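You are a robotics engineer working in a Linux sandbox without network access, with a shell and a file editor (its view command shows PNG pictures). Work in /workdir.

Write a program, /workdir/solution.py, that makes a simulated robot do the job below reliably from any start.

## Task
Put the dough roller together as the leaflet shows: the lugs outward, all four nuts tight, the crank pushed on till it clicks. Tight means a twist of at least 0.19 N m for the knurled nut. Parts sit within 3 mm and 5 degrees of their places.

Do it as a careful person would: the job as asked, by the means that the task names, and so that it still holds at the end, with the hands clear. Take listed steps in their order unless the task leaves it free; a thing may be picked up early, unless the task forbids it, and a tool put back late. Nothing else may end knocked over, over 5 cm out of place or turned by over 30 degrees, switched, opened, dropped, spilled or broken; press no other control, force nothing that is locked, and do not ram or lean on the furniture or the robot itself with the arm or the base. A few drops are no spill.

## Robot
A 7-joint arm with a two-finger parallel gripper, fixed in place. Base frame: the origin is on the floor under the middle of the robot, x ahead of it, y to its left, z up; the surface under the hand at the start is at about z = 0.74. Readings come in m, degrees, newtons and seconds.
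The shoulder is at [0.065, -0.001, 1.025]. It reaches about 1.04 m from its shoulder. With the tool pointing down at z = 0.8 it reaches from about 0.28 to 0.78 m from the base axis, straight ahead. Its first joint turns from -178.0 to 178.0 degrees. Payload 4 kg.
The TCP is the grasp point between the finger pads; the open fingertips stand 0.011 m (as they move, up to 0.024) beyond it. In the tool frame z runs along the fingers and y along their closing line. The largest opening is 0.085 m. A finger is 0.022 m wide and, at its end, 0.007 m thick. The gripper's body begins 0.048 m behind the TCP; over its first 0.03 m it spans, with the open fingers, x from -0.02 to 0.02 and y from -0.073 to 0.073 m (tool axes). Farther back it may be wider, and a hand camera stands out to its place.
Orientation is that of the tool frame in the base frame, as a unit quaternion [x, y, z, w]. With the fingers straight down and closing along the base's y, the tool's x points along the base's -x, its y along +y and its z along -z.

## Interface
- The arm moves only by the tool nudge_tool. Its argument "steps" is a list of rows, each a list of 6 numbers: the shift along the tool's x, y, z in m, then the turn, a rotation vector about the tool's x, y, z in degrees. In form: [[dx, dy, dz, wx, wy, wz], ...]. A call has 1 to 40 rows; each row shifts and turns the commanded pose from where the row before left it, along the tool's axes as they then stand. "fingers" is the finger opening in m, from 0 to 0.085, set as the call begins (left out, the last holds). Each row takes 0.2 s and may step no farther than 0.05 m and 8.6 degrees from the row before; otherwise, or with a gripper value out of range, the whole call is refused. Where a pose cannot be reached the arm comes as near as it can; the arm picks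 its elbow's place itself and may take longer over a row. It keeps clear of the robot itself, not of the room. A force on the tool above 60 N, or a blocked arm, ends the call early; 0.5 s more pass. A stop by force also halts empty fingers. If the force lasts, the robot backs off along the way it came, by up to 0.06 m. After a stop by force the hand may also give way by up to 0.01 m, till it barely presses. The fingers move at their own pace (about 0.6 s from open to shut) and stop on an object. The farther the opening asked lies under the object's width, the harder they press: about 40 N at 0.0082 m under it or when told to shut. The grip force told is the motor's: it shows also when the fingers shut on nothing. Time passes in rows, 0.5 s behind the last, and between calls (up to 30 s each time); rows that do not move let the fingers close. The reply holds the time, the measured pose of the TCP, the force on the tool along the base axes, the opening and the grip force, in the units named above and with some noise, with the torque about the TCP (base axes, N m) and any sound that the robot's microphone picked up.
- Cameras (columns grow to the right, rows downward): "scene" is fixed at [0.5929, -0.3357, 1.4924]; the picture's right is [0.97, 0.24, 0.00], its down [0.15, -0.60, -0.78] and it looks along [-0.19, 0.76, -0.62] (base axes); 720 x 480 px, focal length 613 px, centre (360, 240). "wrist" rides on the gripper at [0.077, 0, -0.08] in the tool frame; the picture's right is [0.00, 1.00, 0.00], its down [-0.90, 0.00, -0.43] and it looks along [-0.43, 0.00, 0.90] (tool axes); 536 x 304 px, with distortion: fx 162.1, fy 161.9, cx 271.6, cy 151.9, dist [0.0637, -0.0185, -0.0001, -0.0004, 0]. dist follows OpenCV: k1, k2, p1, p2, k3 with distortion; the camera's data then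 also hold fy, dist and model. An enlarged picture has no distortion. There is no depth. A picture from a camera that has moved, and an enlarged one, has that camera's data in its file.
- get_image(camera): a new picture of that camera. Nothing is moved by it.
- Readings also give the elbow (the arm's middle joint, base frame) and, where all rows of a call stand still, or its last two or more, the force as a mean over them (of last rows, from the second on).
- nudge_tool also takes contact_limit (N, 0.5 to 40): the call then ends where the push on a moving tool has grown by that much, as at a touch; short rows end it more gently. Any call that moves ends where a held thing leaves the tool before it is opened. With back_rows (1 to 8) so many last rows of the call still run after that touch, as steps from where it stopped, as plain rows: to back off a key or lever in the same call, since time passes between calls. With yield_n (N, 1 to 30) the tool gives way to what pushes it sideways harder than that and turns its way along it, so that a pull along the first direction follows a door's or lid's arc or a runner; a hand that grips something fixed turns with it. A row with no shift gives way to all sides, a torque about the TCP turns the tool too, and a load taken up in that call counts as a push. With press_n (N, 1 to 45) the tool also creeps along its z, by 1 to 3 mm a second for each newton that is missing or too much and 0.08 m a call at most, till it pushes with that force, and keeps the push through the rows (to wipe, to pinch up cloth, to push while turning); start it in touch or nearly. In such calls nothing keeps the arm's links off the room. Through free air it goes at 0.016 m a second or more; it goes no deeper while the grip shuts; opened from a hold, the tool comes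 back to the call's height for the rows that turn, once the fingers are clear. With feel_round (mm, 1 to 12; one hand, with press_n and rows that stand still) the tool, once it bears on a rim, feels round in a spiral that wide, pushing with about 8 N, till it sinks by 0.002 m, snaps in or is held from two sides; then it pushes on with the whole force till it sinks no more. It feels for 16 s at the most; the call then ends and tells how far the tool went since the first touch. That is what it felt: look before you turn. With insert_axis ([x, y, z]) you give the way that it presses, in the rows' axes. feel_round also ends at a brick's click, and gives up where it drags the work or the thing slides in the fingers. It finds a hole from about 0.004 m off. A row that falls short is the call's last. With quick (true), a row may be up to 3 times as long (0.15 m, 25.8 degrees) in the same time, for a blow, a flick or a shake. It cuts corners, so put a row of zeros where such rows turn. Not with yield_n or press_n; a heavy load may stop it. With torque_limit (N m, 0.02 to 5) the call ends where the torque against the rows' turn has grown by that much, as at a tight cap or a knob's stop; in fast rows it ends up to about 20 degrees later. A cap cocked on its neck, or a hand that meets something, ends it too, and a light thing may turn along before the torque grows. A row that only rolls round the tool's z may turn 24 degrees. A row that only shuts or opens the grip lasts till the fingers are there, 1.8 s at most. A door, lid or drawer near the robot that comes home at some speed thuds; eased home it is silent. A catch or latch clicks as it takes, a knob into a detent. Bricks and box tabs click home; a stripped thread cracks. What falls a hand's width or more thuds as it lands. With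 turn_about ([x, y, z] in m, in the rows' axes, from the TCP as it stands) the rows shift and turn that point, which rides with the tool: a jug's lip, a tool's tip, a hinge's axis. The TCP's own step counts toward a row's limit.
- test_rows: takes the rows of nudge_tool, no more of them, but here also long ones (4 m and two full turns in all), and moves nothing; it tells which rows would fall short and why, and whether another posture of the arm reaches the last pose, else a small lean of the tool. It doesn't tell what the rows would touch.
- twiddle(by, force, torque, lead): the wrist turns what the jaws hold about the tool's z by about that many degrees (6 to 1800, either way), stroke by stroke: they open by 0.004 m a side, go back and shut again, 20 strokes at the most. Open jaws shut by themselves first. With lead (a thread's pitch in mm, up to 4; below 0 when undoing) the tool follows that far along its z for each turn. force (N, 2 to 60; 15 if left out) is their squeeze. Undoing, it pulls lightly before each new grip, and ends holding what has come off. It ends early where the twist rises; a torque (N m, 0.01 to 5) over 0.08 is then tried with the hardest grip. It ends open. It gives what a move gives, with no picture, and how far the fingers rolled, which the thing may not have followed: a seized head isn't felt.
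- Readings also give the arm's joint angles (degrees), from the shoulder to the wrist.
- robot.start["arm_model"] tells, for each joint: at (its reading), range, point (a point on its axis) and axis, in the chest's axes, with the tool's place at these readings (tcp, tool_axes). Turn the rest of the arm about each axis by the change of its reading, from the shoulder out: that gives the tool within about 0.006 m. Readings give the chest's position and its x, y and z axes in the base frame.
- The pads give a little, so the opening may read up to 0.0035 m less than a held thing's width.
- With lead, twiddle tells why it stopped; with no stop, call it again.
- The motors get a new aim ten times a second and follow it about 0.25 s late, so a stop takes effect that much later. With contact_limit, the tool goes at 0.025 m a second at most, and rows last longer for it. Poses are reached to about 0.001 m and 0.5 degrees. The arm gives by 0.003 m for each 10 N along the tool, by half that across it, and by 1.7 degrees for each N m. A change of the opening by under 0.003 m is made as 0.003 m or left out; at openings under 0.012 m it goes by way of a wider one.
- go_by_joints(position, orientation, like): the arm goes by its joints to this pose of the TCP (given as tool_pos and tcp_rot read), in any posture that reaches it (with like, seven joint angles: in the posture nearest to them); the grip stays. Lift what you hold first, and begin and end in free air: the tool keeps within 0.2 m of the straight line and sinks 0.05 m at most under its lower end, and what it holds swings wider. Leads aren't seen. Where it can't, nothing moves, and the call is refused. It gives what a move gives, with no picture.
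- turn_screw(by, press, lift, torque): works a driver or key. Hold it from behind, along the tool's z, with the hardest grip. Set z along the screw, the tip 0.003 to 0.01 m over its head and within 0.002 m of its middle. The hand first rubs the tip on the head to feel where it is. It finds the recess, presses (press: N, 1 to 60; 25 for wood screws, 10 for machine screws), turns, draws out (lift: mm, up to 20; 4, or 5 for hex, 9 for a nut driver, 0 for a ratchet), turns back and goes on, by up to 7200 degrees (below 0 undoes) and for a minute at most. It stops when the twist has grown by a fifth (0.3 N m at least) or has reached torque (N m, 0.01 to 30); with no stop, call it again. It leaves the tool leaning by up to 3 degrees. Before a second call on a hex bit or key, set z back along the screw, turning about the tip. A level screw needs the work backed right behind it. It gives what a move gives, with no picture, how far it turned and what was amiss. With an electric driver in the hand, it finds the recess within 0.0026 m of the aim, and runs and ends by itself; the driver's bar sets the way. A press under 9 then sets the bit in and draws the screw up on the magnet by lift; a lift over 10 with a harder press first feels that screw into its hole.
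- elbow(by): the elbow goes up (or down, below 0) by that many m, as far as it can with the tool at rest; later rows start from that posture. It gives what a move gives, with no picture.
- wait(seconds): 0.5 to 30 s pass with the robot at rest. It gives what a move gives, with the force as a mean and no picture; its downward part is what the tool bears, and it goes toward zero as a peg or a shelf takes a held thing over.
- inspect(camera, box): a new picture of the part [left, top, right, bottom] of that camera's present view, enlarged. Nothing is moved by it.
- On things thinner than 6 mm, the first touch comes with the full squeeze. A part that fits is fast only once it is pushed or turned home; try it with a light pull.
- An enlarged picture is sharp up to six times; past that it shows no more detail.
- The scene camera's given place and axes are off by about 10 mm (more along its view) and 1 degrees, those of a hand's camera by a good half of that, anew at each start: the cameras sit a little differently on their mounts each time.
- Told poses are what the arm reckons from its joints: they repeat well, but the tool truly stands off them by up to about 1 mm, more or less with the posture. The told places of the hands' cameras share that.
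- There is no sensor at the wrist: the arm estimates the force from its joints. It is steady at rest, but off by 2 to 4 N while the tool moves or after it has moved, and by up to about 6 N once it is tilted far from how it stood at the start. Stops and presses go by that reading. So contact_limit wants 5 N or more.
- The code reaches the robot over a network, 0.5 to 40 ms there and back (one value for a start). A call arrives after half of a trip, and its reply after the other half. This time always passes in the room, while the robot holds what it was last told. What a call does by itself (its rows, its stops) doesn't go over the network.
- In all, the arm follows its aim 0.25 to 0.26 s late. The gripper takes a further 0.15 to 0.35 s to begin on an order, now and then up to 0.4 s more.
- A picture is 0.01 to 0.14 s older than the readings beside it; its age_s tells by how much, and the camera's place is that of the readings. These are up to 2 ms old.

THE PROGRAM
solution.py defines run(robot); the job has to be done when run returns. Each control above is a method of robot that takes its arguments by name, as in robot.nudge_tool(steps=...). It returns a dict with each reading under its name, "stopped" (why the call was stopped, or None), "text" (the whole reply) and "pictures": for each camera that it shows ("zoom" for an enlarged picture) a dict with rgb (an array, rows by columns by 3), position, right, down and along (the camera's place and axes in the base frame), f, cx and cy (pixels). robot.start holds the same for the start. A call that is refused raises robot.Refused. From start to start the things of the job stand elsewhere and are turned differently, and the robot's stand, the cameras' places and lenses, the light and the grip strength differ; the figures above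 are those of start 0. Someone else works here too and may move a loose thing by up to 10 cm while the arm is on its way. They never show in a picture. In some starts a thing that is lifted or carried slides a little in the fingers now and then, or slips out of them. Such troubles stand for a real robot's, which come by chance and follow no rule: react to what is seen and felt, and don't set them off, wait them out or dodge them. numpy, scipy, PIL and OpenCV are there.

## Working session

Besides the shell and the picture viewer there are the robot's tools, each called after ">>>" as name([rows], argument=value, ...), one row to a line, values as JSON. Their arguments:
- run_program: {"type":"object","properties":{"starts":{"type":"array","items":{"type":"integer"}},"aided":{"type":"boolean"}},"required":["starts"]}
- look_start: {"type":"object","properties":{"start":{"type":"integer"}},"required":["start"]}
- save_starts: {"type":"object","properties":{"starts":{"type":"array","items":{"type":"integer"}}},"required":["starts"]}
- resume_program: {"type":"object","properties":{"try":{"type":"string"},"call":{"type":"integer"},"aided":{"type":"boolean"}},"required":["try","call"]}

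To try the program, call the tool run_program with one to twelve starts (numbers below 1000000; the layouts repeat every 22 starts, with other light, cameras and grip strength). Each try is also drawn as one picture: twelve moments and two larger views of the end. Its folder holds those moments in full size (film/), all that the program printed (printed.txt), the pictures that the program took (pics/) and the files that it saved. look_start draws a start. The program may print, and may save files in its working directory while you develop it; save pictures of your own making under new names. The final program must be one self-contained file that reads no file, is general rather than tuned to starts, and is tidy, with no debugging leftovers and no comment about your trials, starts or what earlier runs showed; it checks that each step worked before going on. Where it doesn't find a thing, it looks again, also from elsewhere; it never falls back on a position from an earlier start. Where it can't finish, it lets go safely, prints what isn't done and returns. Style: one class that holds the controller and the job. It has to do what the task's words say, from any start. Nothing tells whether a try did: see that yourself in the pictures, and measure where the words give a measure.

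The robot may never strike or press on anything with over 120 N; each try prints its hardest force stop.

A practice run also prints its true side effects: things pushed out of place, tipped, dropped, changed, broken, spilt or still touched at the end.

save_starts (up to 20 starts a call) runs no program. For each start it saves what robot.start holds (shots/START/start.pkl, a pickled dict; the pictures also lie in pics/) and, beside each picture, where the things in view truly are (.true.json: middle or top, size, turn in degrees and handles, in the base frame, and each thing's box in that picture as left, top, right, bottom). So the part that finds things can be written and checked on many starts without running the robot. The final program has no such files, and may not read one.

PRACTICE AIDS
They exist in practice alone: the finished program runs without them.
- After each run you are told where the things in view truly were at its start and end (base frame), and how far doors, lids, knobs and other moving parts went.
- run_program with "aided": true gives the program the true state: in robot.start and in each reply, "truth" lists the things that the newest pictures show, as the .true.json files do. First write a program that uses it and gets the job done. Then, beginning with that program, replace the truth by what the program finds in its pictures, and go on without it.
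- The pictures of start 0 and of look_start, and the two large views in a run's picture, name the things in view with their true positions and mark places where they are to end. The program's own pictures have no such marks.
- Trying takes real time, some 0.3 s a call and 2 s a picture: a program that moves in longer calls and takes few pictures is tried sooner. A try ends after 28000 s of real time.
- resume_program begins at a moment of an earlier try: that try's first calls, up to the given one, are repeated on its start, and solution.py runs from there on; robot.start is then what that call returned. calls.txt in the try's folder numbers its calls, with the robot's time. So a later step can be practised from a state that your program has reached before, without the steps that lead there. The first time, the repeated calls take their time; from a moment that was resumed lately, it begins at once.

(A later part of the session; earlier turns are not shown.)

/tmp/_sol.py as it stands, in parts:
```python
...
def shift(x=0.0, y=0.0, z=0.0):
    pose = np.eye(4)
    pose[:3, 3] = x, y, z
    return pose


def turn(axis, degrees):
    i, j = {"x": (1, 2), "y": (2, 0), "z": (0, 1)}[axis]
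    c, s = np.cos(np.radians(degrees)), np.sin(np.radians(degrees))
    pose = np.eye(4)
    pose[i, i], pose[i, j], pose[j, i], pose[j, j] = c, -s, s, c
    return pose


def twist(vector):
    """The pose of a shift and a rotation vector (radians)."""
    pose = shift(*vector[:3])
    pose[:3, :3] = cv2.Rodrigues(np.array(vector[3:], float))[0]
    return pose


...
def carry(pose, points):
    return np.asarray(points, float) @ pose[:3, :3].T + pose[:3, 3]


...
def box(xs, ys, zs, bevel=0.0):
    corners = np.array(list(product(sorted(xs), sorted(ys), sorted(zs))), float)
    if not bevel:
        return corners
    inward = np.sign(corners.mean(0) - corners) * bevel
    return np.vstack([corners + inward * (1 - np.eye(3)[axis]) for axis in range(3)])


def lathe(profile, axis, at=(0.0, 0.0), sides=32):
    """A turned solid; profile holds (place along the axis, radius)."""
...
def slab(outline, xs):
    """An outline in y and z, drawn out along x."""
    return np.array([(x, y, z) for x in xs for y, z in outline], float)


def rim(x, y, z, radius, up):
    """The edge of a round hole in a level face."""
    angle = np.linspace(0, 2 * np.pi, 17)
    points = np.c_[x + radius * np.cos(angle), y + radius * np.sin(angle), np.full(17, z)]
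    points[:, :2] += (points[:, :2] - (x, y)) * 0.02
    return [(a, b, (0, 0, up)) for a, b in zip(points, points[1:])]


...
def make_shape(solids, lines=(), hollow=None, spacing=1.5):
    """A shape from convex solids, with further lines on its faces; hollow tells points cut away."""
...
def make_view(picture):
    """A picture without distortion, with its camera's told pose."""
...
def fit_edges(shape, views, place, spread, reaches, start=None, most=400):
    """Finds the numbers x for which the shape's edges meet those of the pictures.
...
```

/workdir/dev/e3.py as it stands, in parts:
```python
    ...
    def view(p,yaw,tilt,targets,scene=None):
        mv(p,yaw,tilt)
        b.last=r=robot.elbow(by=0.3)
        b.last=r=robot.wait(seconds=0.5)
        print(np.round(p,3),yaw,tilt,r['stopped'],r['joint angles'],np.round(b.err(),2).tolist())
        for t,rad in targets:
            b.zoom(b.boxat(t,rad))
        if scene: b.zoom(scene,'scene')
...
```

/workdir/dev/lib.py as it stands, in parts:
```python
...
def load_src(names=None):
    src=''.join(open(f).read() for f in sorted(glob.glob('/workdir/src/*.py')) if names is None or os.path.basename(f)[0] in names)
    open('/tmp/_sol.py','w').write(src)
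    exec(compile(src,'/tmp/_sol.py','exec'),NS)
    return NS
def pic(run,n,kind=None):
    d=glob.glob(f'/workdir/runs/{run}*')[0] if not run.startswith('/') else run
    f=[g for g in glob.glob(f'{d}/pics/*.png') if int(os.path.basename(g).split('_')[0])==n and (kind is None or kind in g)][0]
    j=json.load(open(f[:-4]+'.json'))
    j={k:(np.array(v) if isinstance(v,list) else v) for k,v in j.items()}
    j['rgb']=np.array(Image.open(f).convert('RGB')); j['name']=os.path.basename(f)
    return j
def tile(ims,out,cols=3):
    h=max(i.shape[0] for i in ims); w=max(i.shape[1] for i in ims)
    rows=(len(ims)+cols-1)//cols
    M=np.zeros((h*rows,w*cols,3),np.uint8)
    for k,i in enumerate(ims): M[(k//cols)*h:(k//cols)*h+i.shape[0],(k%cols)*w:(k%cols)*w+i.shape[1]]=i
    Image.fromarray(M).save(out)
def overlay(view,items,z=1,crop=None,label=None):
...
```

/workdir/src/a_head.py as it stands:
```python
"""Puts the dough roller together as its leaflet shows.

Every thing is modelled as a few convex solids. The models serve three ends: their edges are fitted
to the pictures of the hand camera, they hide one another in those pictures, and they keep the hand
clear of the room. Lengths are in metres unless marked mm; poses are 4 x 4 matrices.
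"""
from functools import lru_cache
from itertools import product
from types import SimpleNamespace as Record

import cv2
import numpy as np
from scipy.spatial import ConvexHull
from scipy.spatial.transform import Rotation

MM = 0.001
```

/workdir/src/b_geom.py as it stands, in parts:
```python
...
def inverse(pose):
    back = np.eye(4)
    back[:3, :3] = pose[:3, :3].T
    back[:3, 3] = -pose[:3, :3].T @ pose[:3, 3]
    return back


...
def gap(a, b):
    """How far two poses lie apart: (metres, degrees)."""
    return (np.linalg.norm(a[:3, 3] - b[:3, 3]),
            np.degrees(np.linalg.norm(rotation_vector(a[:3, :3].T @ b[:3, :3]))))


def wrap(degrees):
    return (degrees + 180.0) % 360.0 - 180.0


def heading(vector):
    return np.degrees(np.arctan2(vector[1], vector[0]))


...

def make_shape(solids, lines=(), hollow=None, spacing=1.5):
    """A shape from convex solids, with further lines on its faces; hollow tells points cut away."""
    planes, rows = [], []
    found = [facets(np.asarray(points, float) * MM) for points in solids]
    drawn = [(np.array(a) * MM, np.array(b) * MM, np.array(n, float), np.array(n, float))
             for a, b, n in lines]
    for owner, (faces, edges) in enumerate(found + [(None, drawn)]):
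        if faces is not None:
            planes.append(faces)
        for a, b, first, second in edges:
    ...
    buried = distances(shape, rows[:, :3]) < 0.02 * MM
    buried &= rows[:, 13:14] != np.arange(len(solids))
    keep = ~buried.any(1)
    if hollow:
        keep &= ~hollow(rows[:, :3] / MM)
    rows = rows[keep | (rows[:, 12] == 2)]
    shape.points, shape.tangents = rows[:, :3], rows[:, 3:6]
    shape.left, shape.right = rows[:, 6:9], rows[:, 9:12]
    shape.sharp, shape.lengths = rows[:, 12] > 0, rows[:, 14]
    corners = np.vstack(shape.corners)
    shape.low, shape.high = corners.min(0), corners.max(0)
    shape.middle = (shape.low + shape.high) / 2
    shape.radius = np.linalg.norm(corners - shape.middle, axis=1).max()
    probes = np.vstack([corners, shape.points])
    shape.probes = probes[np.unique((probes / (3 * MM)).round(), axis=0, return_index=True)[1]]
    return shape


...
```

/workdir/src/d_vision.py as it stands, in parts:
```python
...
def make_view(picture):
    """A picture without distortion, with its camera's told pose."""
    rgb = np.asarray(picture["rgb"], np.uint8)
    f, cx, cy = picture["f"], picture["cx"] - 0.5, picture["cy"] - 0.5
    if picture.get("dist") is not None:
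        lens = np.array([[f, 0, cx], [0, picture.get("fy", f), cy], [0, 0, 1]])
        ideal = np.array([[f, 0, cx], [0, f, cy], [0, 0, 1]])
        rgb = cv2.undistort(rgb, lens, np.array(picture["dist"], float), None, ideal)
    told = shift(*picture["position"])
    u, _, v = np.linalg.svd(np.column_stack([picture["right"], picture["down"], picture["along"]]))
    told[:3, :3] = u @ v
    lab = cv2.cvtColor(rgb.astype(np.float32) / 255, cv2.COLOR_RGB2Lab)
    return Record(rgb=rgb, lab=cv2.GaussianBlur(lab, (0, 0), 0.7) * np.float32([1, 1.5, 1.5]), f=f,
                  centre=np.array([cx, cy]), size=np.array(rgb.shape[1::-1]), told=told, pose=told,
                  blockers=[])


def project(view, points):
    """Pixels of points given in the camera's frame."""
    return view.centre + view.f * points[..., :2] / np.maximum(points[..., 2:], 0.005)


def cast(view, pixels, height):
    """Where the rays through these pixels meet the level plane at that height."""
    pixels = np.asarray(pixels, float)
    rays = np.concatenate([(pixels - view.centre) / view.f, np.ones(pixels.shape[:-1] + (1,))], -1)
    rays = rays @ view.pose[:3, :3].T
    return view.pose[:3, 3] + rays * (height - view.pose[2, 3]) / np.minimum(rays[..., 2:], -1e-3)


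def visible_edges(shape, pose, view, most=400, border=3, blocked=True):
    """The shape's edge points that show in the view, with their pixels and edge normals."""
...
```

View /workdir/dev/m.png

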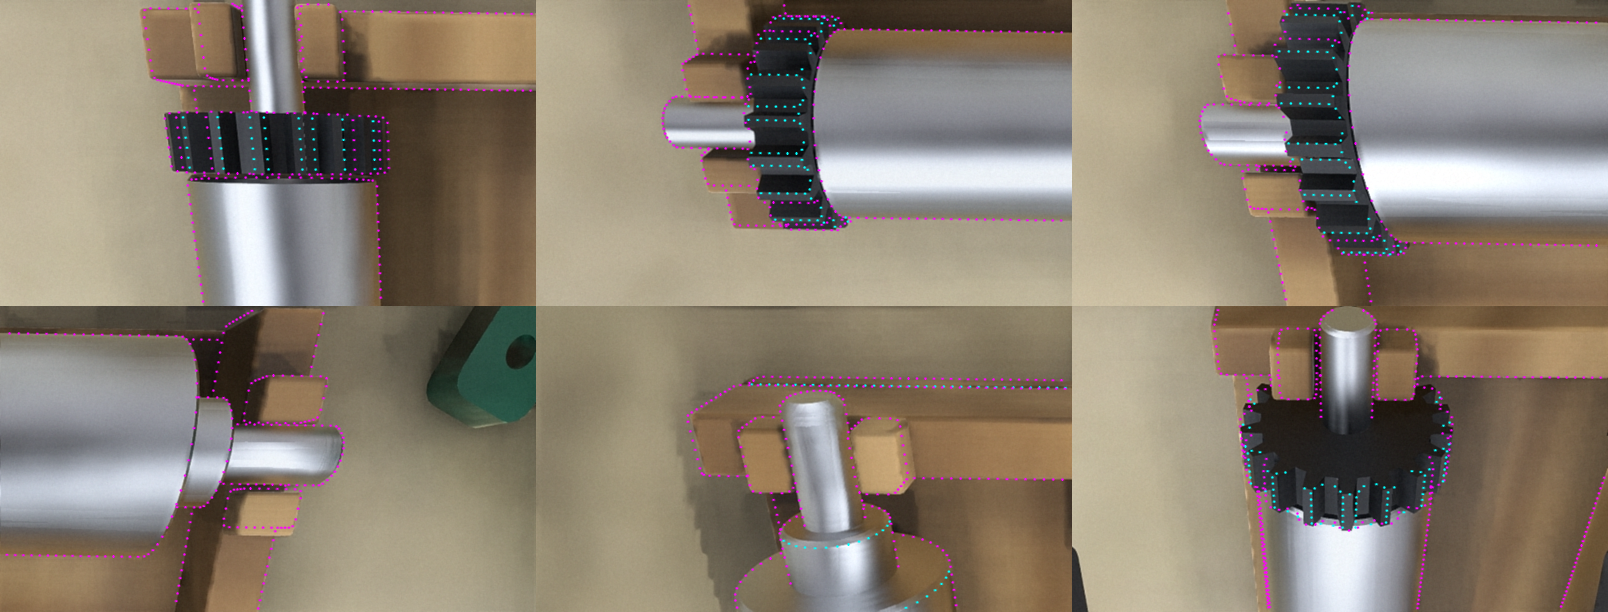

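```bash
cd /workdir && cat > src/c_models.py << 'EOF'


# ---------------------------------------------------------------- the things (mm)
# The frame's x runs along the rollers toward the crank, its y from the low board to the high one.
# A block's x points to its lug. Rollers and the crank have their origin on the shaft's axis.

CHEEK, STUD, POST_TOP, STUD_TOP = 97.0, 29.0, 156.0, 182.0
SHAFT_END, BORE = 148.0, 16.0
BLOCKS = {"bush": (20.0, 0.6, 12.8), "spacer": (46.0, 17.0, 29.0), "pressure block": (20.0, 7.0, 19.4)}
ROLLERS = {"driving roller": SHAFT_END, "idle roller": 110.0}
LEAFLET = (420.0, 300.0)


def frame_shape():
    solids = [box((-111.8, 111.8), (-59.8, 59.8), (0, 9.8), 1.0),
              slab([(31.3, 105.2), (113.6, 125.7), (115.0, 119.9), (32.7, 99.4)], (-88.8, 88.8)),
              slab([(-68.0, 36.7), (-27.4, 65.2), (-24.0, 60.3), (-64.6, 31.8)], (-88.8, 88.8))]
    for side in (-1, 1):
        xs = side * CHEEK + np.array([-7.95, 7.95])
        solids.append(box(xs, (-39.9, 39.9), (9.8, 70.1), 0.6))
        for end in (-1, 1):
            solids.append(box(xs, (end * 12.45, end * 39.9), (70.1, POST_TOP - 0.1), 0.6))
            solids.append(lathe([(POST_TOP - 0.1, 3), (STUD_TOP - 1.6, 3), (STUD_TOP - 0.1, 1.9)], "z",
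                                (side * CHEEK, end * STUD), 12))
    return make_shape(solids, spacing=2.5)


def block_shape(kind):
    height, lug_low, lug_high = BLOCKS[kind]
    solids = [box((8.5, 13.25), (-18, 18), (0, height)), box((-13.25, -8.5), (-18, 18), (0, height)),
              box((-8.5, 8.5), (-12, 12), (0, height)),
              box((13.25, 31), (-7.45, 7.45), (lug_low, lug_high), 0.8)]
    grooves = {"bush": [(height, 1)], "spacer": [(height, 1), (0, -1)], "pressure block": [(0, -1)]}[kind]
    lines = [((-13.25, y, z), (13.25, y, z), (0, 0, up)) for z, up in grooves for y in (-6.33, 6.33)]
    for (z, up), x in product(grooves, (-13.25, 13.25)):
        arc = [(x, 6.33 * np.cos(a), z - up * 6.33 * np.sin(a)) for a in np.linspace(0, np.pi, 9)]
        lines += [(a, b, (np.sign(x), 0, 0)) for a, b in zip(arc, arc[1:])]

    def hollow(points):
        return np.any([np.hypot(points[:, 1], points[:, 2] - z) < 6.4 for z, _ in grooves], axis=0)

    return make_shape(solids, lines, hollow, 1.0)


def roller_solids(end, phase):
    tooth = slab([(-3.0, 20), (3.0, 20), (1.3, 25.3), (-1.3, 25.3)], (-82.5, -70.8))
    return [lathe([(-69.2, 22), (69.2, 22)], "x", sides=40), lathe([(69.2, 11), (82, 11)], "x", sides=24),
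            lathe([(82, 6), (end - 1.5, 6), (end - 0.2, 4.8)], "x", sides=16),
            lathe([(-110, 4.8), (-108.7, 6), (-82.5, 6)], "x", sides=16),
            lathe([(-82.5, 20.6), (-70.8, 20.6)], "x", sides=16)
            ] + [carry(turn("x", 22.5 * k + phase), tooth) for k in range(16)]


def cradle_shape():
    solids = [box((-104, 104), (-72, 72), (0, 6))]
    for side in (-1, 1):
        xs = side * 90, side * 104
        solids.append(box(xs, (-75, 75), (6, 28), 0.7))
        solids += [box(xs, (y + way * 7, y + way * 15), (28, 37), 0.7) for y in (-45, 45) for way in (-1, 1)]
    return make_shape(solids, spacing=2.5)


def bridge_shape():
    bends = np.radians(np.arange(0, 91, 22.5))
    outline = [(sx * (5.9 + 5.1 * np.cos(a)), sy * (36.9 + 5.1 * np.sin(a)))
               for sx in (-1, 1) for sy in (-1, 1) for a in bends]
    holes = [line for y in (-STUD, STUD) for z, up in ((0, -1), (12, 1)) for line in rim(0, y, z, 3.4, up)]
    return make_shape([[(x, y, z) for x, y in outline for z in (0, 12)]], holes, spacing=1.0)


def nut_shape():
    return make_shape([lathe([(4.8, 13.1), (16, 13.1)], "z"), lathe([(0, 7), (4.8, 7)], "z", sides=24)],
                      rim(0, 0, 16, 3.3, 1) + rim(0, 0, 0, 3.3, -1), spacing=1.0)


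def crank_shape():
    return make_shape([lathe([(0, 12.05), (25.8, 12.05)], "x"), box((17.6, 25.7), (0, 71.8), (-6.2, 6.2), 1.0),
                       lathe([(25.7, 7.9), (31.5, 12.05), (81, 12.05), (86.8, 7.9)], "x", (65.8, 0))],
                      spacing=1.2)


@lru_cache(None)
def shape_of(kind):
    if kind in BLOCKS:
        return block_shape(kind)
    if kind in ROLLERS:
        return make_shape(roller_solids(ROLLERS[kind], 11.25 * (kind == "idle roller")), spacing=2.0)
    return {"frame": frame_shape, "cradle": cradle_shape, "bridge": bridge_shape, "nut": nut_shape,
            "crank": crank_shape}[kind]()


def finger_rise(opening):
    """How far the fingers move forward as they close to this opening (mm)."""
    return np.sqrt(57.5 ** 2 - (37 - (85 - opening) / 2) ** 2) - 44.0


@lru_cache(None)
def hand_shape(opening, whole=True):
    """The fingers at this opening (mm) in the tool's frame; whole adds body, cameras and wrist."""
    half, rise = opening / 2, finger_rise(opening)
    swing = np.radians(40.1) - np.arcsin((half - 5.5) / 57.5)
    knee = np.array([30.6, -83.5]) + 31.8 * np.array([np.cos(swing - 0.13), np.sin(swing - 0.13)])
    heel, joint = np.array([half + 25.7, rise - 40]), np.array([half + 7.7, rise - 33.5])

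    def link(a, b, radius, width):
        ring = radius * np.array([(np.cos(t), np.sin(t)) for t in np.arange(8) * np.pi / 4])
        return slab(np.vstack([a + ring, b + ring]), (-width, width))

    finger = [box((-11, 11), (half, half + 7.5), (rise - 26.5, rise + 11)),
              slab([(half + 7.5, rise - 4), (half + 2, rise - 27), (half + 4, rise - 39),
                    heel + (-2, -6), heel + (6, -1), heel + (4, 5)], (-9, 9)),
              link(joint, np.array([13.2, -77.5]), 6, 19.5), link(heel, knee, 6.5, 13.5),
              link(knee, np.array([30.6, -83.5]), 6.5, 8)]
    solids = finger + [points * (1, -1, 1) for points in finger]
    solids.append(np.vstack([box((-18, 18), (-19, 19), (-63, -64)), lathe([(-85, 37.5), (-105, 38)], "z", sides=12)]))
    if whole:
        solids += [lathe([(-105, 38), (-150, 39)], "z", sides=12), lathe([(-150, 42), (-260, 46)], "z", sides=12),
                   box((-58, -36), (-19, 19), (-135, -90)), box((36, 74), (-47, 47), (-166, -132)),
                   box((36, 70), (-8, 8), (-115, -95)),
                   carry(shift(77, 0, -80) @ turn("y", -25.4), box((-14, 14), (-14, 14), (-28, 0)))]
    return make_shape(solids, spacing=3.0)
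EOF
cat > dev/chkhand.py << 'EOF'
import sys; sys.path.insert(0,'/workdir/dev')
from lib import *
globals().update(load_src('abcd'))
def T(p,q):
    t=shift(*p); t[:3,:3]=Rotation.from_quat(q).as_matrix(); return t
L=[(20,46,[0.5002, -0.2705, 0.9508],[0.924, -0.384, 0.002, 0.001]),(24,46,[0.4999, -0.2704, 0.9507],[0.381, 0.925, 0.0, -0.002]),(28,46,[0.4999, -0.2702, 0.9491],[0.924, 0.383, 0.001, -0.001])]
V=[make_view(pic('006',n)) for n,*_ in L]
for v,l in zip(V,L): v.T=T(l[2],l[3])
sh=hand_shape(46)
def pl(x,v): return shift(*x)@v.T, v.told
best=None
for dx in (-.015,0,.015):
  for dy in (-.015,0,.015):
    r=fit_edges(sh,V,pl,[.01]*3,[.012,.008,.004,.002],[dx,dy,0])
    if best is None or r[1]>best[1]: best=r
x=best[0]; print(best)
ims=[overlay(v,[(sh,pl(x,v)[0])],1.6)[60:,330:870] for v in V]
m=np.load('dev/m2.npy')
for n,op,p,q in ((7,85,[0.4999, -0.2702, 0.9497],[0.881, 0.364, 0.277, -0.117]),(12,46,[0.4996, -0.27, 0.9499],[0.881, 0.366, 0.279, -0.113]),(16,15,[0.5005, -0.2693, 0.9498],[0.881, 0.364, 0.277, -0.117])):
    v=make_view(pic('006',n)); v.pose=v.told@twist(m)
    v.rgb=np.clip((v.rgb/255.)**0.6*255,0,255).astype(np.uint8)
    ims.append(overlay(v,[(hand_shape(op,False),T(p,q))],3)[430:,270:810])
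tile(ims,'dev/m.png')
EOF
time python3 dev/chkhand.py
```

```text
(array([ 0.02229289,  0.03926535, -0.05358657]), np.float32(0.17287782), 1116)
real	0m2.412s
user	0m2.328s
sys	0m0.143s
```

View /workdir/dev/m.png

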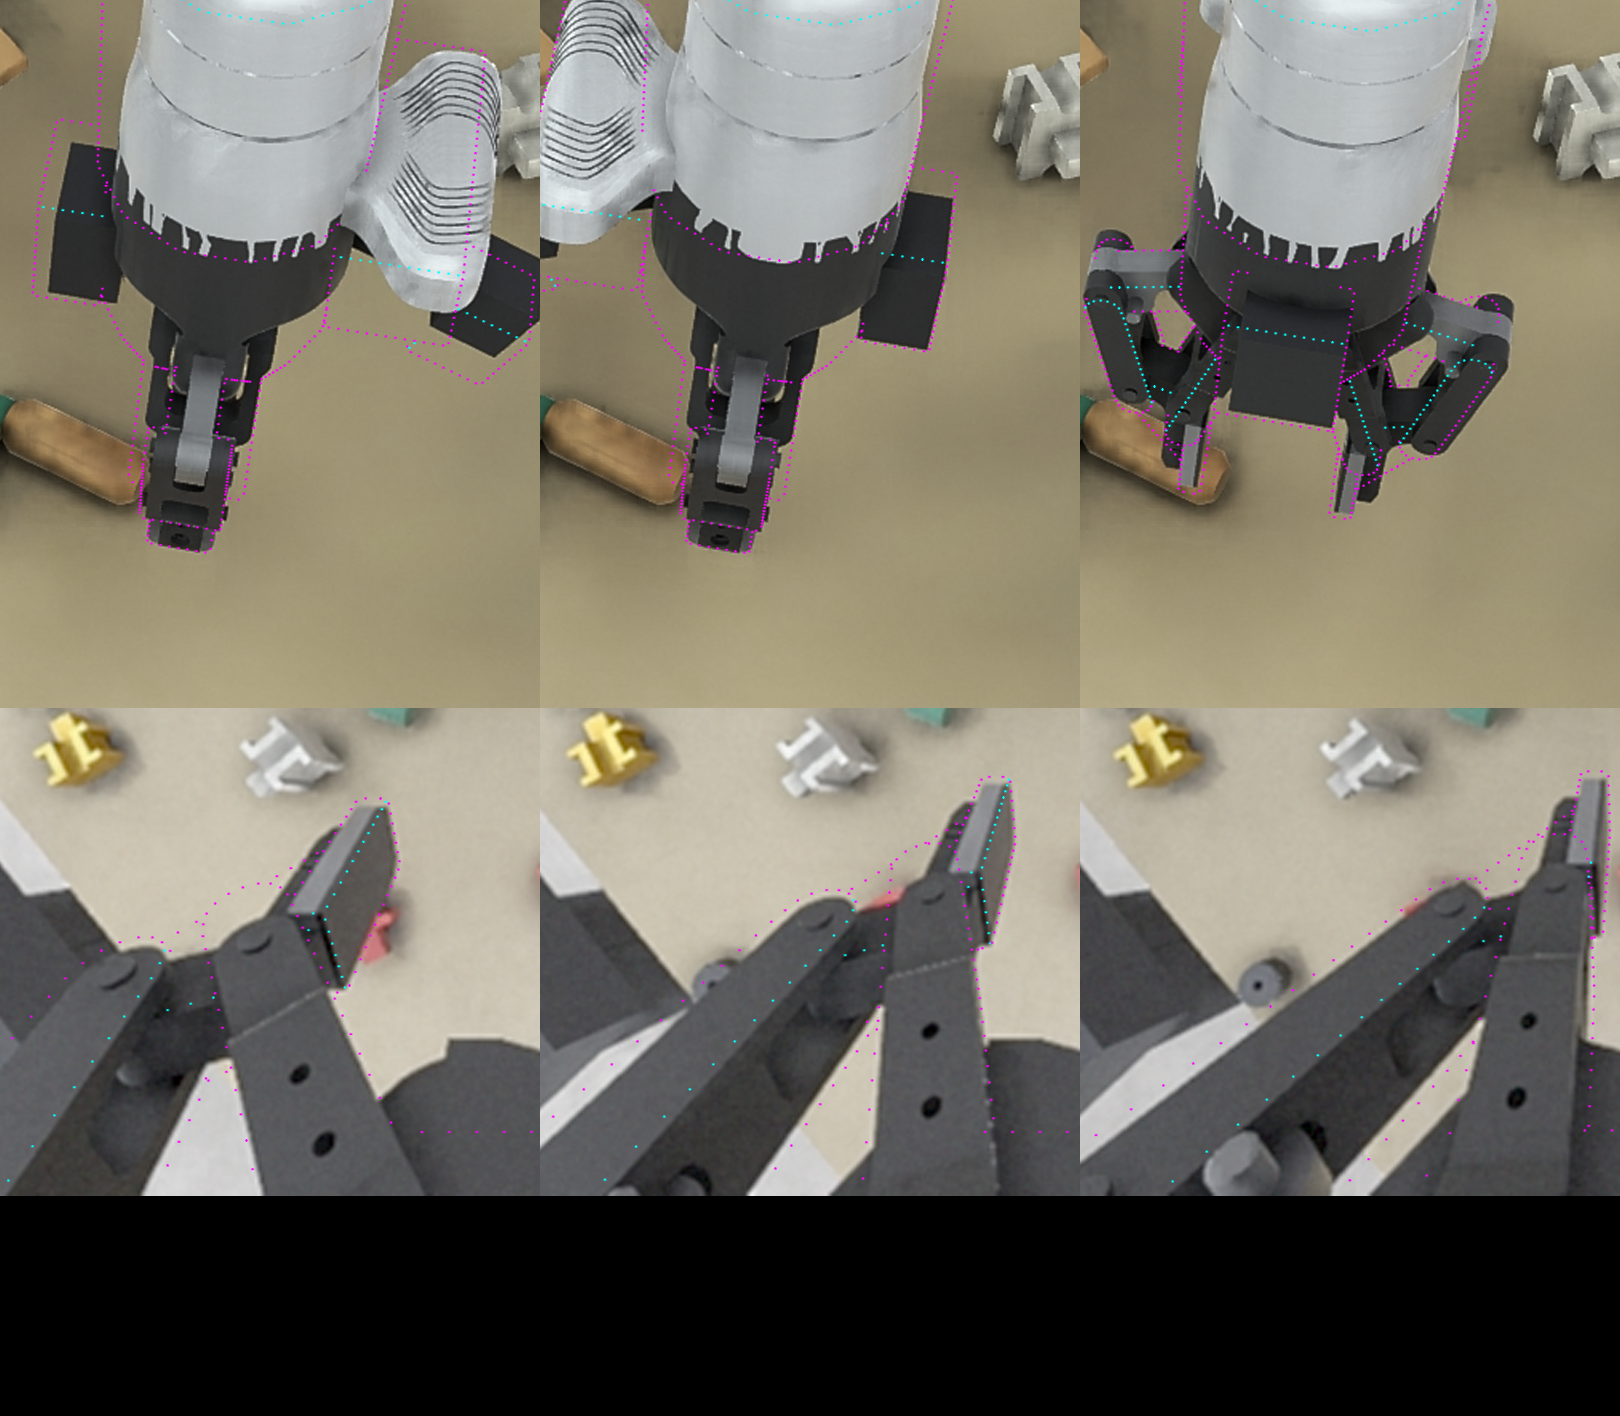

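```bash
cd /workdir && python3 - << 'EOF'
s=open('src/c_models.py').read()
s=s.replace("""slab([(half + 7.5, rise - 4), (half + 2, rise - 27), (half + 4, rise - 39),
                    heel + (-2, -6), heel + (6, -1), heel + (4, 5)], (-9, 9)),""","""slab([(half + 7.5, rise), (half + 12.5, rise - 3), (half + 2, rise - 27), (half + 4, rise - 39),
                    heel + (-2, -6), heel + (6, -1), heel + (4, 5)], (-8, 8)),""")
s=s.replace("box((-58, -36), (-19, 19), (-135, -90))","box((-56, -36), (-18, 18), (-133, -90))")
open('src/c_models.py','w').write(s)
EOF
cat > dev/colours.py << 'EOF'
import sys; sys.path.insert(0,'/workdir/dev')
from lib import *
globals().update(load_src('abcd'))
out={}
for s in range(20):
  for cam in ('scene','wrist'):
    p=pic(f'/workdir/shots/{s}',0,cam); import pickle
    rgb=pickle.load(open(f'shots/{s}/start.pkl','rb'))['pictures'][cam]['rgb'].astype(float)
    T=json.load(open(f'shots/{s}/pics/000_{cam}.true.json'))['things']
    L=np.log(rgb+8)
    ring=[]
    for t in T:
        l,tp,r,b=t['box']
        if t['name'] in('brass bush','knurled nut','pressure block','spacer block') and l>8 and tp>8 and r<rgb.shape[1]-9 and b<rgb.shape[0]-9:
            ring+= [L[tp-7,l-7],L[b+7,r+7],L[tp-7,r+7],L[b+7,l-7]]
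    if not ring: continue
    tb=np.median(ring,0)
    if cam=='scene': print(s,np.exp(tb).round()-8, (tb[0]-tb[1]).round(2),(tb[2]-tb[1]).round(2),end=' | ')
    else: print(np.exp(tb).round()-8,(tb[0]-tb[1]).round(2),(tb[2]-tb[1]).round(2))
    for t in T:
        l,tp,r,b=t['box']; w,h=r-l,b-tp
        q=L[tp+h//3:b-h//3+1,l+w//3:r-w//3+1].reshape(-1,3)-tb
        if len(q): out.setdefault(t['name'],[]).append(np.median(np.c_[q[:,0]-q[:,1],q[:,2]-q[:,1],q[:,1]],0))
for k,v in out.items(): print(k,np.percentile(v,[20,50,80],axis=0).T.round(2).tolist())
EOF
python3 dev/colours.py
```

```text
0 [164. 144. 110.] 0.12 -0.26 | Traceback (most recent call last):
  File "/workdir/dev/colours.py", line 13, in <module>
    l,tp,r,b=t['box']
             ~^^^^^^^
KeyError: 'box'
```

```bash
cd /workdir && sed -i "s/\['things'\]$/['things']; T=[t for t in T if 'box' in t]/" dev/colours.py && python3 dev/colours.py
```

```text
0 [164. 144. 110.] 0.12 -0.26 | [173. 148. 119.] 0.15 -0.21
1 [142. 127. 106.] 0.1 -0.17 | [151. 135. 109.] 0.11 -0.2
2 [175. 164. 131.] 0.06 -0.21 | [164. 154. 130.] 0.06 -0.16
3 [106.  98.  85.] 0.07 -0.14 | [139. 124.  99.] 0.11 -0.21
4 [112.  99.  78.] 0.11 -0.22 | [124. 115.  95.] 0.07 -0.17
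5 [163. 146. 115.] 0.1 -0.22 | [162. 150. 122.] 0.07 -0.19
6 [133. 123.  93.] 0.07 -0.26 | [142. 133. 108.] 0.06 -0.2
7 [115. 108.  88.] 0.06 -0.19 | [122. 112.  96.] 0.08 -0.14
8 [151. 126.  94.] 0.17 -0.28 | [140. 120.  89.] 0.15 -0.27
9 [116. 100.  74.] 0.14 -0.28 | [98. 87. 63.] 0.11 -0.28
10 [102. 105.  89.] -0.03 -0.16 | [115. 100.  79.] 0.13 -0.22
11 [127. 108.  85.] 0.15 -0.23 | [142. 124.  95.] 0.13 -0.25
12 [116. 110.  92.] 0.05 -0.16 | [147. 129. 107.] 0.13 -0.17
13 [132. 121.  96.] 0.08 -0.22 | [134. 128. 104.] 0.04 -0.19
14 [137. 124. 100.] 0.09 -0.2 | [139. 126. 102.] 0.09 -0.2
15 [127. 125. 101.] 0.01 -0.2 | [138. 127. 102.] 0.07 -0.21
16 [155. 137. 102.] 0.12 -0.27 | [164. 140. 102.] 0.15 -0.3
17 [159. 142. 112.] 0.1 -0.23 | [151. 133. 104.] 0.12 -0.23
18 [126. 116.  94.] 0.08 -0.19 | [128. 113.  90.] 0.11 -0.21
19 [175. 152. 116.] 0.13 -0.25 | [166. 148. 114.] 0.11 -0.25
brass bush [[0.17, 0.18, 0.2], [-0.85, -0.77, -0.71], [-0.58, -0.47, -0.27]]
spacer block [[-0.08, -0.07, -0.06], [0.14, 0.15, 0.17], [-0.18, -0.01, 0.12]]
pressure block [[0.81, 0.89, 1.02], [0.14, 0.16, 0.18], [-1.01, -0.94, -0.76]]
driving roller [[-0.09, -0.08, -0.07], [0.19, 0.22, 0.24], [-0.13, -0.04, 0.09]]
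idle roller [[-0.1, -0.09, -0.08], [0.21, 0.22, 0.24], [-0.07, 0.06, 0.19]]
bearing bridge [[-0.68, -0.62, -0.52], [-0.0, 0.02, 0.05], [-0.35, -0.24, -0.16]]
knurled nut [[-0.11, -0.1, -0.08], [0.21, 0.23, 0.25], [-1.05, -0.95, -0.79]]
crank [[-0.08, -0.01, 0.01], [-0.02, -0.0, 0.01], [-0.66, -0.53, -0.4]]
roller cradle [[0.06, 0.09, 0.11], [-0.1, -0.06, -0.01], [-0.5, -0.44, -0.37]]
```

```bash
cd /workdir && python3 - << 'EOF'
s=open('src/b_geom.py').read()
s=s.replace('def make_shape(solids, lines=(), hollow=None, spacing=1.5):\n    """A shape from convex solids, with further lines on its faces; hollow tells points cut away."""',
'def make_shape(solids, colours=("black",), lines=(), hollow=None, spacing=1.5):\n    """A shape from convex solids; the last colour named goes for the remaining ones.\n\n    lines are further edges on its faces; hollow tells which points are cut away.\n    """')
s=s.replace("    shape.sharp, shape.lengths = rows[:, 12] > 0, rows[:, 14]\n","    shape.sharp, shape.lengths = rows[:, 12] > 0, rows[:, 14]\n    shape.colours = np.array([COLOURS.index(name) for name in colours])[\n        np.minimum(rows[:, 13].astype(int), len(colours) - 1)]\n")
open('src/b_geom.py','w').write(s)
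s=open('src/a_head.py').read()
s+='COLOURS = ("green", "red", "brass", "pale", "black", "wood")\n'
open('src/a_head.py','w').write(s)
s=open('src/c_models.py').read()
s=s.replace("""    solids = [box((-111.8, 111.8), (-59.8, 59.8), (0, 9.8), 1.0),
              slab([(31.3, 105.2), (113.6, 125.7), (115.0, 119.9), (32.7, 99.4)], (-88.8, 88.8)),
              slab([(-68.0, 36.7), (-27.4, 65.2), (-24.0, 60.3), (-64.6, 31.8)], (-88.8, 88.8))]
    for side""","""    solids = [slab([(31.3, 105.2), (113.6, 125.7), (115.0, 119.9), (32.7, 99.4)], (-88.8, 88.8)),
              slab([(-68.0, 36.7), (-27.4, 65.2), (-24.0, 60.3), (-64.6, 31.8)], (-88.8, 88.8))]
    solids += [lathe([(POST_TOP - 0.1, 3), (STUD_TOP - 1.6, 3), (STUD_TOP - 0.1, 1.9)], "z", at, 12)
               for at in product((-CHEEK, CHEEK), (-STUD, STUD))]
    solids.append(box((-111.8, 111.8), (-59.8, 59.8), (0, 9.8), 1.0))
    for side""")
s=s.replace("""        for end in (-1, 1):
            solids.append(box(xs, (end * 12.45, end * 39.9), (70.1, POST_TOP - 0.1), 0.6))
            solids.append(lathe([(POST_TOP - 0.1, 3), (STUD_TOP - 1.6, 3), (STUD_TOP - 0.1, 1.9)], "z",
                                (side * CHEEK, end * STUD), 12))
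    return make_shape(solids, spacing=2.5)""","""        solids += [box(xs, (end * 12.45, end * 39.9), (70.1, POST_TOP - 0.1), 0.6) for end in (-1, 1)]
    return make_shape(solids, ["wood"] * 2 + ["pale"] * 4 + ["green"], spacing=2.5)""")
s=s.replace("    return make_shape(solids, lines, hollow, 1.0)",'    return make_shape(solids, [COLOUR_OF[kind]], lines, hollow, 1.0)')
s=s.replace("LEAFLET = ",'COLOUR_OF = {"bush": "brass", "spacer": "pale", "pressure block": "red", "bridge": "green", "nut": "black",\n             "crank": "green", "driving roller": "pale", "idle roller": "pale"}\nLEAFLET = ')
s=s.replace("""for way in (-1, 1)]
    return make_shape(solids, spacing=2.5)""","""for way in (-1, 1)]
    return make_shape(solids, ["wood"], spacing=2.5)""")
s=s.replace("for z in (0, 12)]], holes, spacing","for z in (0, 12)]], [\"green\"], holes, spacing")
s=s.replace("""sides=24)],
                      rim(0, 0, 16""","""sides=24)],
                      ["black"], rim(0, 0, 16""")
s=s.replace("""(65.8, 0))],
                      spacing=1.2)""","""(65.8, 0))],
                      ["green", "green", "wood"], spacing=1.2)""")
s=s.replace("""        return make_shape(roller_solids(ROLLERS[kind], 11.25 * (kind == "idle roller")), spacing=2.0)""","""        return make_shape(roller_solids(ROLLERS[kind], 11.25 * (kind == "idle roller")),
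                          ["pale"] * 4 + ["black"], spacing=2.0)""")
open('src/c_models.py','w').write(s)
s=open('src/d_vision.py').read()
s=s.replace("""                  blockers=[])
""","""                  blockers=[], table=None, colours=None)


def ramp(values, low, high):
    return np.clip((values - low) / (high - low), 0, 1)


def paint(view, table=None):
    \"\"\"Gives each pixel its share of each of COLOURS, judged against the table's colour.\"\"\"
    logs = np.log(cv2.GaussianBlur(view.rgb.astype(np.float32), (0, 0), 0.8) + 8)
    tone = np.dstack([logs[..., 0] - logs[..., 1], logs[..., 2] - logs[..., 1], logs[..., 1]])
    expected, slack = ((0.09, -0.23), 0.13) if table is None else (table[:2], 0.05)
    tan = (np.abs(tone[..., :2] - expected) < slack).all(2)
    if tan.mean() > 0.08:
        table = np.median(tone[tan], axis=0)
    view.table = np.array([0.09, -0.23, 4.9]) if table is None else table
    warm, blue, light = np.moveaxis(tone - view.table.astype(np.float32), 2, 0)
    green = ramp(-warm, 0.17, 0.35)
    red = ramp(warm, 0.35, 0.6) * ramp(blue, -0.3, -0.1)
    plain = (1 - green) * (1 - red)
    brass = ramp(-blue - 0.8 * warm, 0.15, 0.35) * plain
    grey = ramp(blue, 0.05, 0.12) * plain
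    wood = ramp(warm, 0.06, 0.13) * ramp(-blue, 0.03, 0.12) * plain * (1 - brass)
    view.colours = np.dstack([green, red, brass, grey * ramp(light, -0.8, -0.5),
                              grey * ramp(-light, 0.3, 0.55), wood])
    view.bare = (np.abs(warm) < 0.07) & (np.abs(blue) < 0.08)
    return view
""")
s+='''

def colour_match(shape, pose, view):
    """How well the shape's outline has its own colour inside and another outside (0 to 1)."""
    edges = visible_edges(shape, pose, view, 200)
    if edges.outline.sum() < 6:
        return 0.0
    step = (np.maximum(1.5, 1.2 * MM * edges.scale)[:, None] * edges.normals)[edges.outline]
    own = shape.colours[edges.index][edges.outline]
    inside, outside = (view.colours[(*np.clip(edges.pixels[edges.outline] + way * step, 0, view.size - 1)
                                     .round().astype(int).T[::-1], own)] for way in (-1, 1))
    return float(np.mean(inside * (1 - 0.7 * outside)))


def slide_templates(shape, view, poses, radius, grain):
    """Slides the shape, in each of these poses, over the picture; gives (score, pose) best first."""
    depth = carry(inverse(view.pose) @ poses[0], shape.middle)[2]
    if depth < 0.03:
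        return []
    zoom = min(1.0, depth / view.f / grain)
    lab = cv2.resize(view.lab, None, fx=zoom, fy=zoom, interpolation=cv2.INTER_AREA)
    colours = cv2.resize(view.colours, lab.shape[1::-1], interpolation=cv2.INTER_AREA)
    dx, dy = (cv2.Sobel(lab, cv2.CV_32F, *order, scale=0.25) for order in ((1, 0), (0, 1)))
    maps = []
    for angle in np.arange(8) * np.pi / 8:
        along = np.linalg.norm(dx * np.cos(angle) + dy * np.sin(angle), axis=2)
        beside = np.linalg.norm(dy * np.cos(angle) - dx * np.sin(angle), axis=2)
        step = np.maximum(along - beside, 0)
        maps.append(cv2.GaussianBlur(step / (step + 8), (0, 0), 0.8))
    reach = int(np.ceil(radius * view.f * zoom / depth))
    maps = np.pad(np.concatenate([maps, np.moveaxis(colours, 2, 0)]).astype(np.float32),
                  ((0, 0), (reach + 4,) * 2, (reach + 4,) * 2))
    windows = np.lib.stride_tricks.sliding_window_view(maps, (2 * reach + 1,) * 2, axis=(1, 2))

    def total(layers, pixels):
        columns, rows = (pixels + 4).round().astype(int).T
        return windows[layers, rows, columns].sum(0)

    found = []
    for pose in poses:
        edges = visible_edges(shape, pose, view, 90)
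        rim_points = edges.outline
        if rim_points.sum() < 10:
            continue
        pixels = (edges.pixels + 0.5) * zoom - 0.5
        ways = np.round(np.arctan2(edges.normals[:, 1], edges.normals[:, 0]) * 8 / np.pi).astype(int) % 8
        own, step = 8 + shape.colours[edges.index][rim_points], 1.5 * edges.normals[rim_points]
        score = total(ways, pixels) / (len(ways) + 10) + 0.6 * (
            total(own, pixels[rim_points] - step) - 0.7 * total(own, pixels[rim_points] + step)) / (len(own) + 10)
        row, column = np.unravel_index(score.argmax(), score.shape)
        middle = carry(pose, shape.middle)
        pixel = project(view, carry(inverse(view.pose), middle)) + (np.array([column, row]) - reach) / zoom
        found.append((score.max(), shift(*cast(view, pixel, middle[2]) - middle) @ pose))
    return sorted(found, key=lambda entry: -entry[0])


def fit_lying(shape, pose, views, reaches, lift=0.0005, tip=1e-5):
    """Fits a shape that lies on something level; gives its pose and a mark from 0 to 1."""
    middle = shift(*carry(pose, shape.middle))

    def place(x, view):
        return middle @ twist(x) @ inverse(middle) @ pose, view.pose

    x, share, count = fit_edges(shape, views, place, [0.005, 0.005, lift, tip, tip, 0.1], reaches)
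    pose = place(x, views[0])[0]
    colour = np.mean([colour_match(shape, pose, view) for view in views])
    return pose, float(np.sqrt(share * colour) * count / (count + 10))


def locate(shape, view, poses, radius, grain=0.001, tries=3):
    """The best fit of a lying shape within radius of any of these poses: (pose, mark)."""
    best, tried = (None, 0.0), []
    for _, pose in slide_templates(shape, view, poses, radius, grain):
        if all(gap(pose, other)[1] > 20 or gap(pose, other)[0] > 8 * grain for other in tried):
            tried.append(pose)
            fit = fit_lying(shape, pose, [view], np.array([3, 2, 1, 0.7]) * grain)
            best = max(best, fit, key=lambda entry: entry[1])
            if len(tried) == tries:
                break
    return best


def blobs(view, colour, height, least=0.5):
    """Patches of a colour as (middle, area) on the level plane at that height, the largest first."""
    mask = (view.colours[..., COLOURS.index(colour)] > least).astype(np.uint8)
    for shape, pose in view.blockers:
        for corners in shape.corners:
            seen = carry(inverse(view.pose) @ pose, corners)
            if (seen[:, 2] > 0.005).any():
                outline = cv2.convexHull(np.clip(project(view, seen), -1e4, 1e4).round().astype(np.int32))
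                cv2.fillConvexPoly(mask, outline, 0)
                cv2.polylines(mask, [outline], True, 0, 3)
    mask = cv2.morphologyEx(mask, cv2.MORPH_CLOSE, np.ones((3, 3), np.uint8))
    _, _, stats, centres = cv2.connectedComponentsWithStats(mask)
    found = []
    for area, centre in zip(stats[1:, cv2.CC_STAT_AREA], centres[1:]):
        middle = cast(view, centre, height)
        depth = carry(inverse(view.pose), middle)[2]
        ray = np.linalg.norm(middle - view.pose[:3, 3])
        if area >= 8 and ray < 2.5:
            found.append((middle, area * depth ** 3 / ray / view.f ** 2))
    return sorted(found, key=lambda entry: -entry[1])
'''
open('src/d_vision.py','w').write(s)
EOF
cat > dev/t_frame.py << 'EOF'
import sys,time,pickle; sys.path.insert(0,'/workdir/dev')
from lib import *
globals().update(load_src('abcd'))
sh=shape_of('frame'); ims=[]; out={}
for s in range(20):
    d=pickle.load(open(f'shots/{s}/start.pkl','rb'))
    t=time.time()
    v=paint(make_view(d['pictures']['scene']))
    B=blobs(v,'green',0.80)
    m,a=B[0]
    pose,mark=locate(sh,v,[shift(m[0],m[1],.74)@turn('z',y) for y in range(0,360,5)],0.13,0.004)
    t=time.time()-t
    # correct the scene camera's error with the true places of the small parts
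    T=[t for c in ('scene','wrist') for t in json.load(open(f'shots/{s}/pics/000_{c}.true.json'))['things']]
    off=[]
    for col,name,h in (('red','pressure block',.752),('black','knurled nut',.75),('brass','brass bush',.752)):
        for mm,aa in blobs(v,col,h):
            if 3e-4<aa<2.5e-3:
                c=[np.array(q['centre'])-mm for q in T if q['name']==name]
                c=min(c,key=np.linalg.norm)
                if np.linalg.norm(c)<.06: off.append(c)
    off=np.median(off,0); out[s]=shift(off[0],off[1],0)@pose
    print(s,round(mark,2),pose[:2,3].round(3),round(heading(pose[:3,0]),1),'rel az',round(wrap(heading(pose[:3,1])-heading(pose[:3,3]-(.06,0,0)))),'r',np.hypot(*(out[s][:2,3]-(.06,0))).round(2),off.round(3),round(t,1))
    c=project(v,carry(inverse(v.pose),carry(pose,sh.middle))).astype(int)
    im=overlay(v,[(sh,pose)]); ims.append(im[max(0,c[1]-100):c[1]+100,max(0,c[0]-110):c[0]+110])
pickle.dump(out,open('dev/frames.pkl','wb'))
tile(ims,'dev/m.png',7)
EOF
python3 dev/t_frame.py
```

```text
Traceback (most recent call last):
  File "/workdir/dev/t_frame.py", line 11, in <module>
    pose,mark=locate(sh,v,[shift(m[0],m[1],.74)@turn('z',y) for y in range(0,360,5)],0.13,0.004)
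              ~~~~~~^^^^^^^^^^^^^^^^^^^^^^^^^^^^^^^^^^^^^^^^^^^^^^^^^^^^^^^^^^^^^^^^^^^^^^^^^^^^
  File "/tmp/_sol.py", line 546, in locate
    for _, pose in slide_templates(shape, view, poses, radius, grain):
                   ~~~~~~~~~~~~~~~^^^^^^^^^^^^^^^^^^^^^^^^^^^^^^^^^^^
  File "/tmp/_sol.py", line 495, in slide_templates
    colours = cv2.resize(view.colours, lab.shape[1::-1], interpolation=cv2.INTER_AREA)
cv2.error: OpenCV(4.12.0) /io/opencv/modules/imgproc/src/resize.cpp:4045: error: (-215:Assertion failed) func != 0 && cn <= 4 in function 'resize'
```

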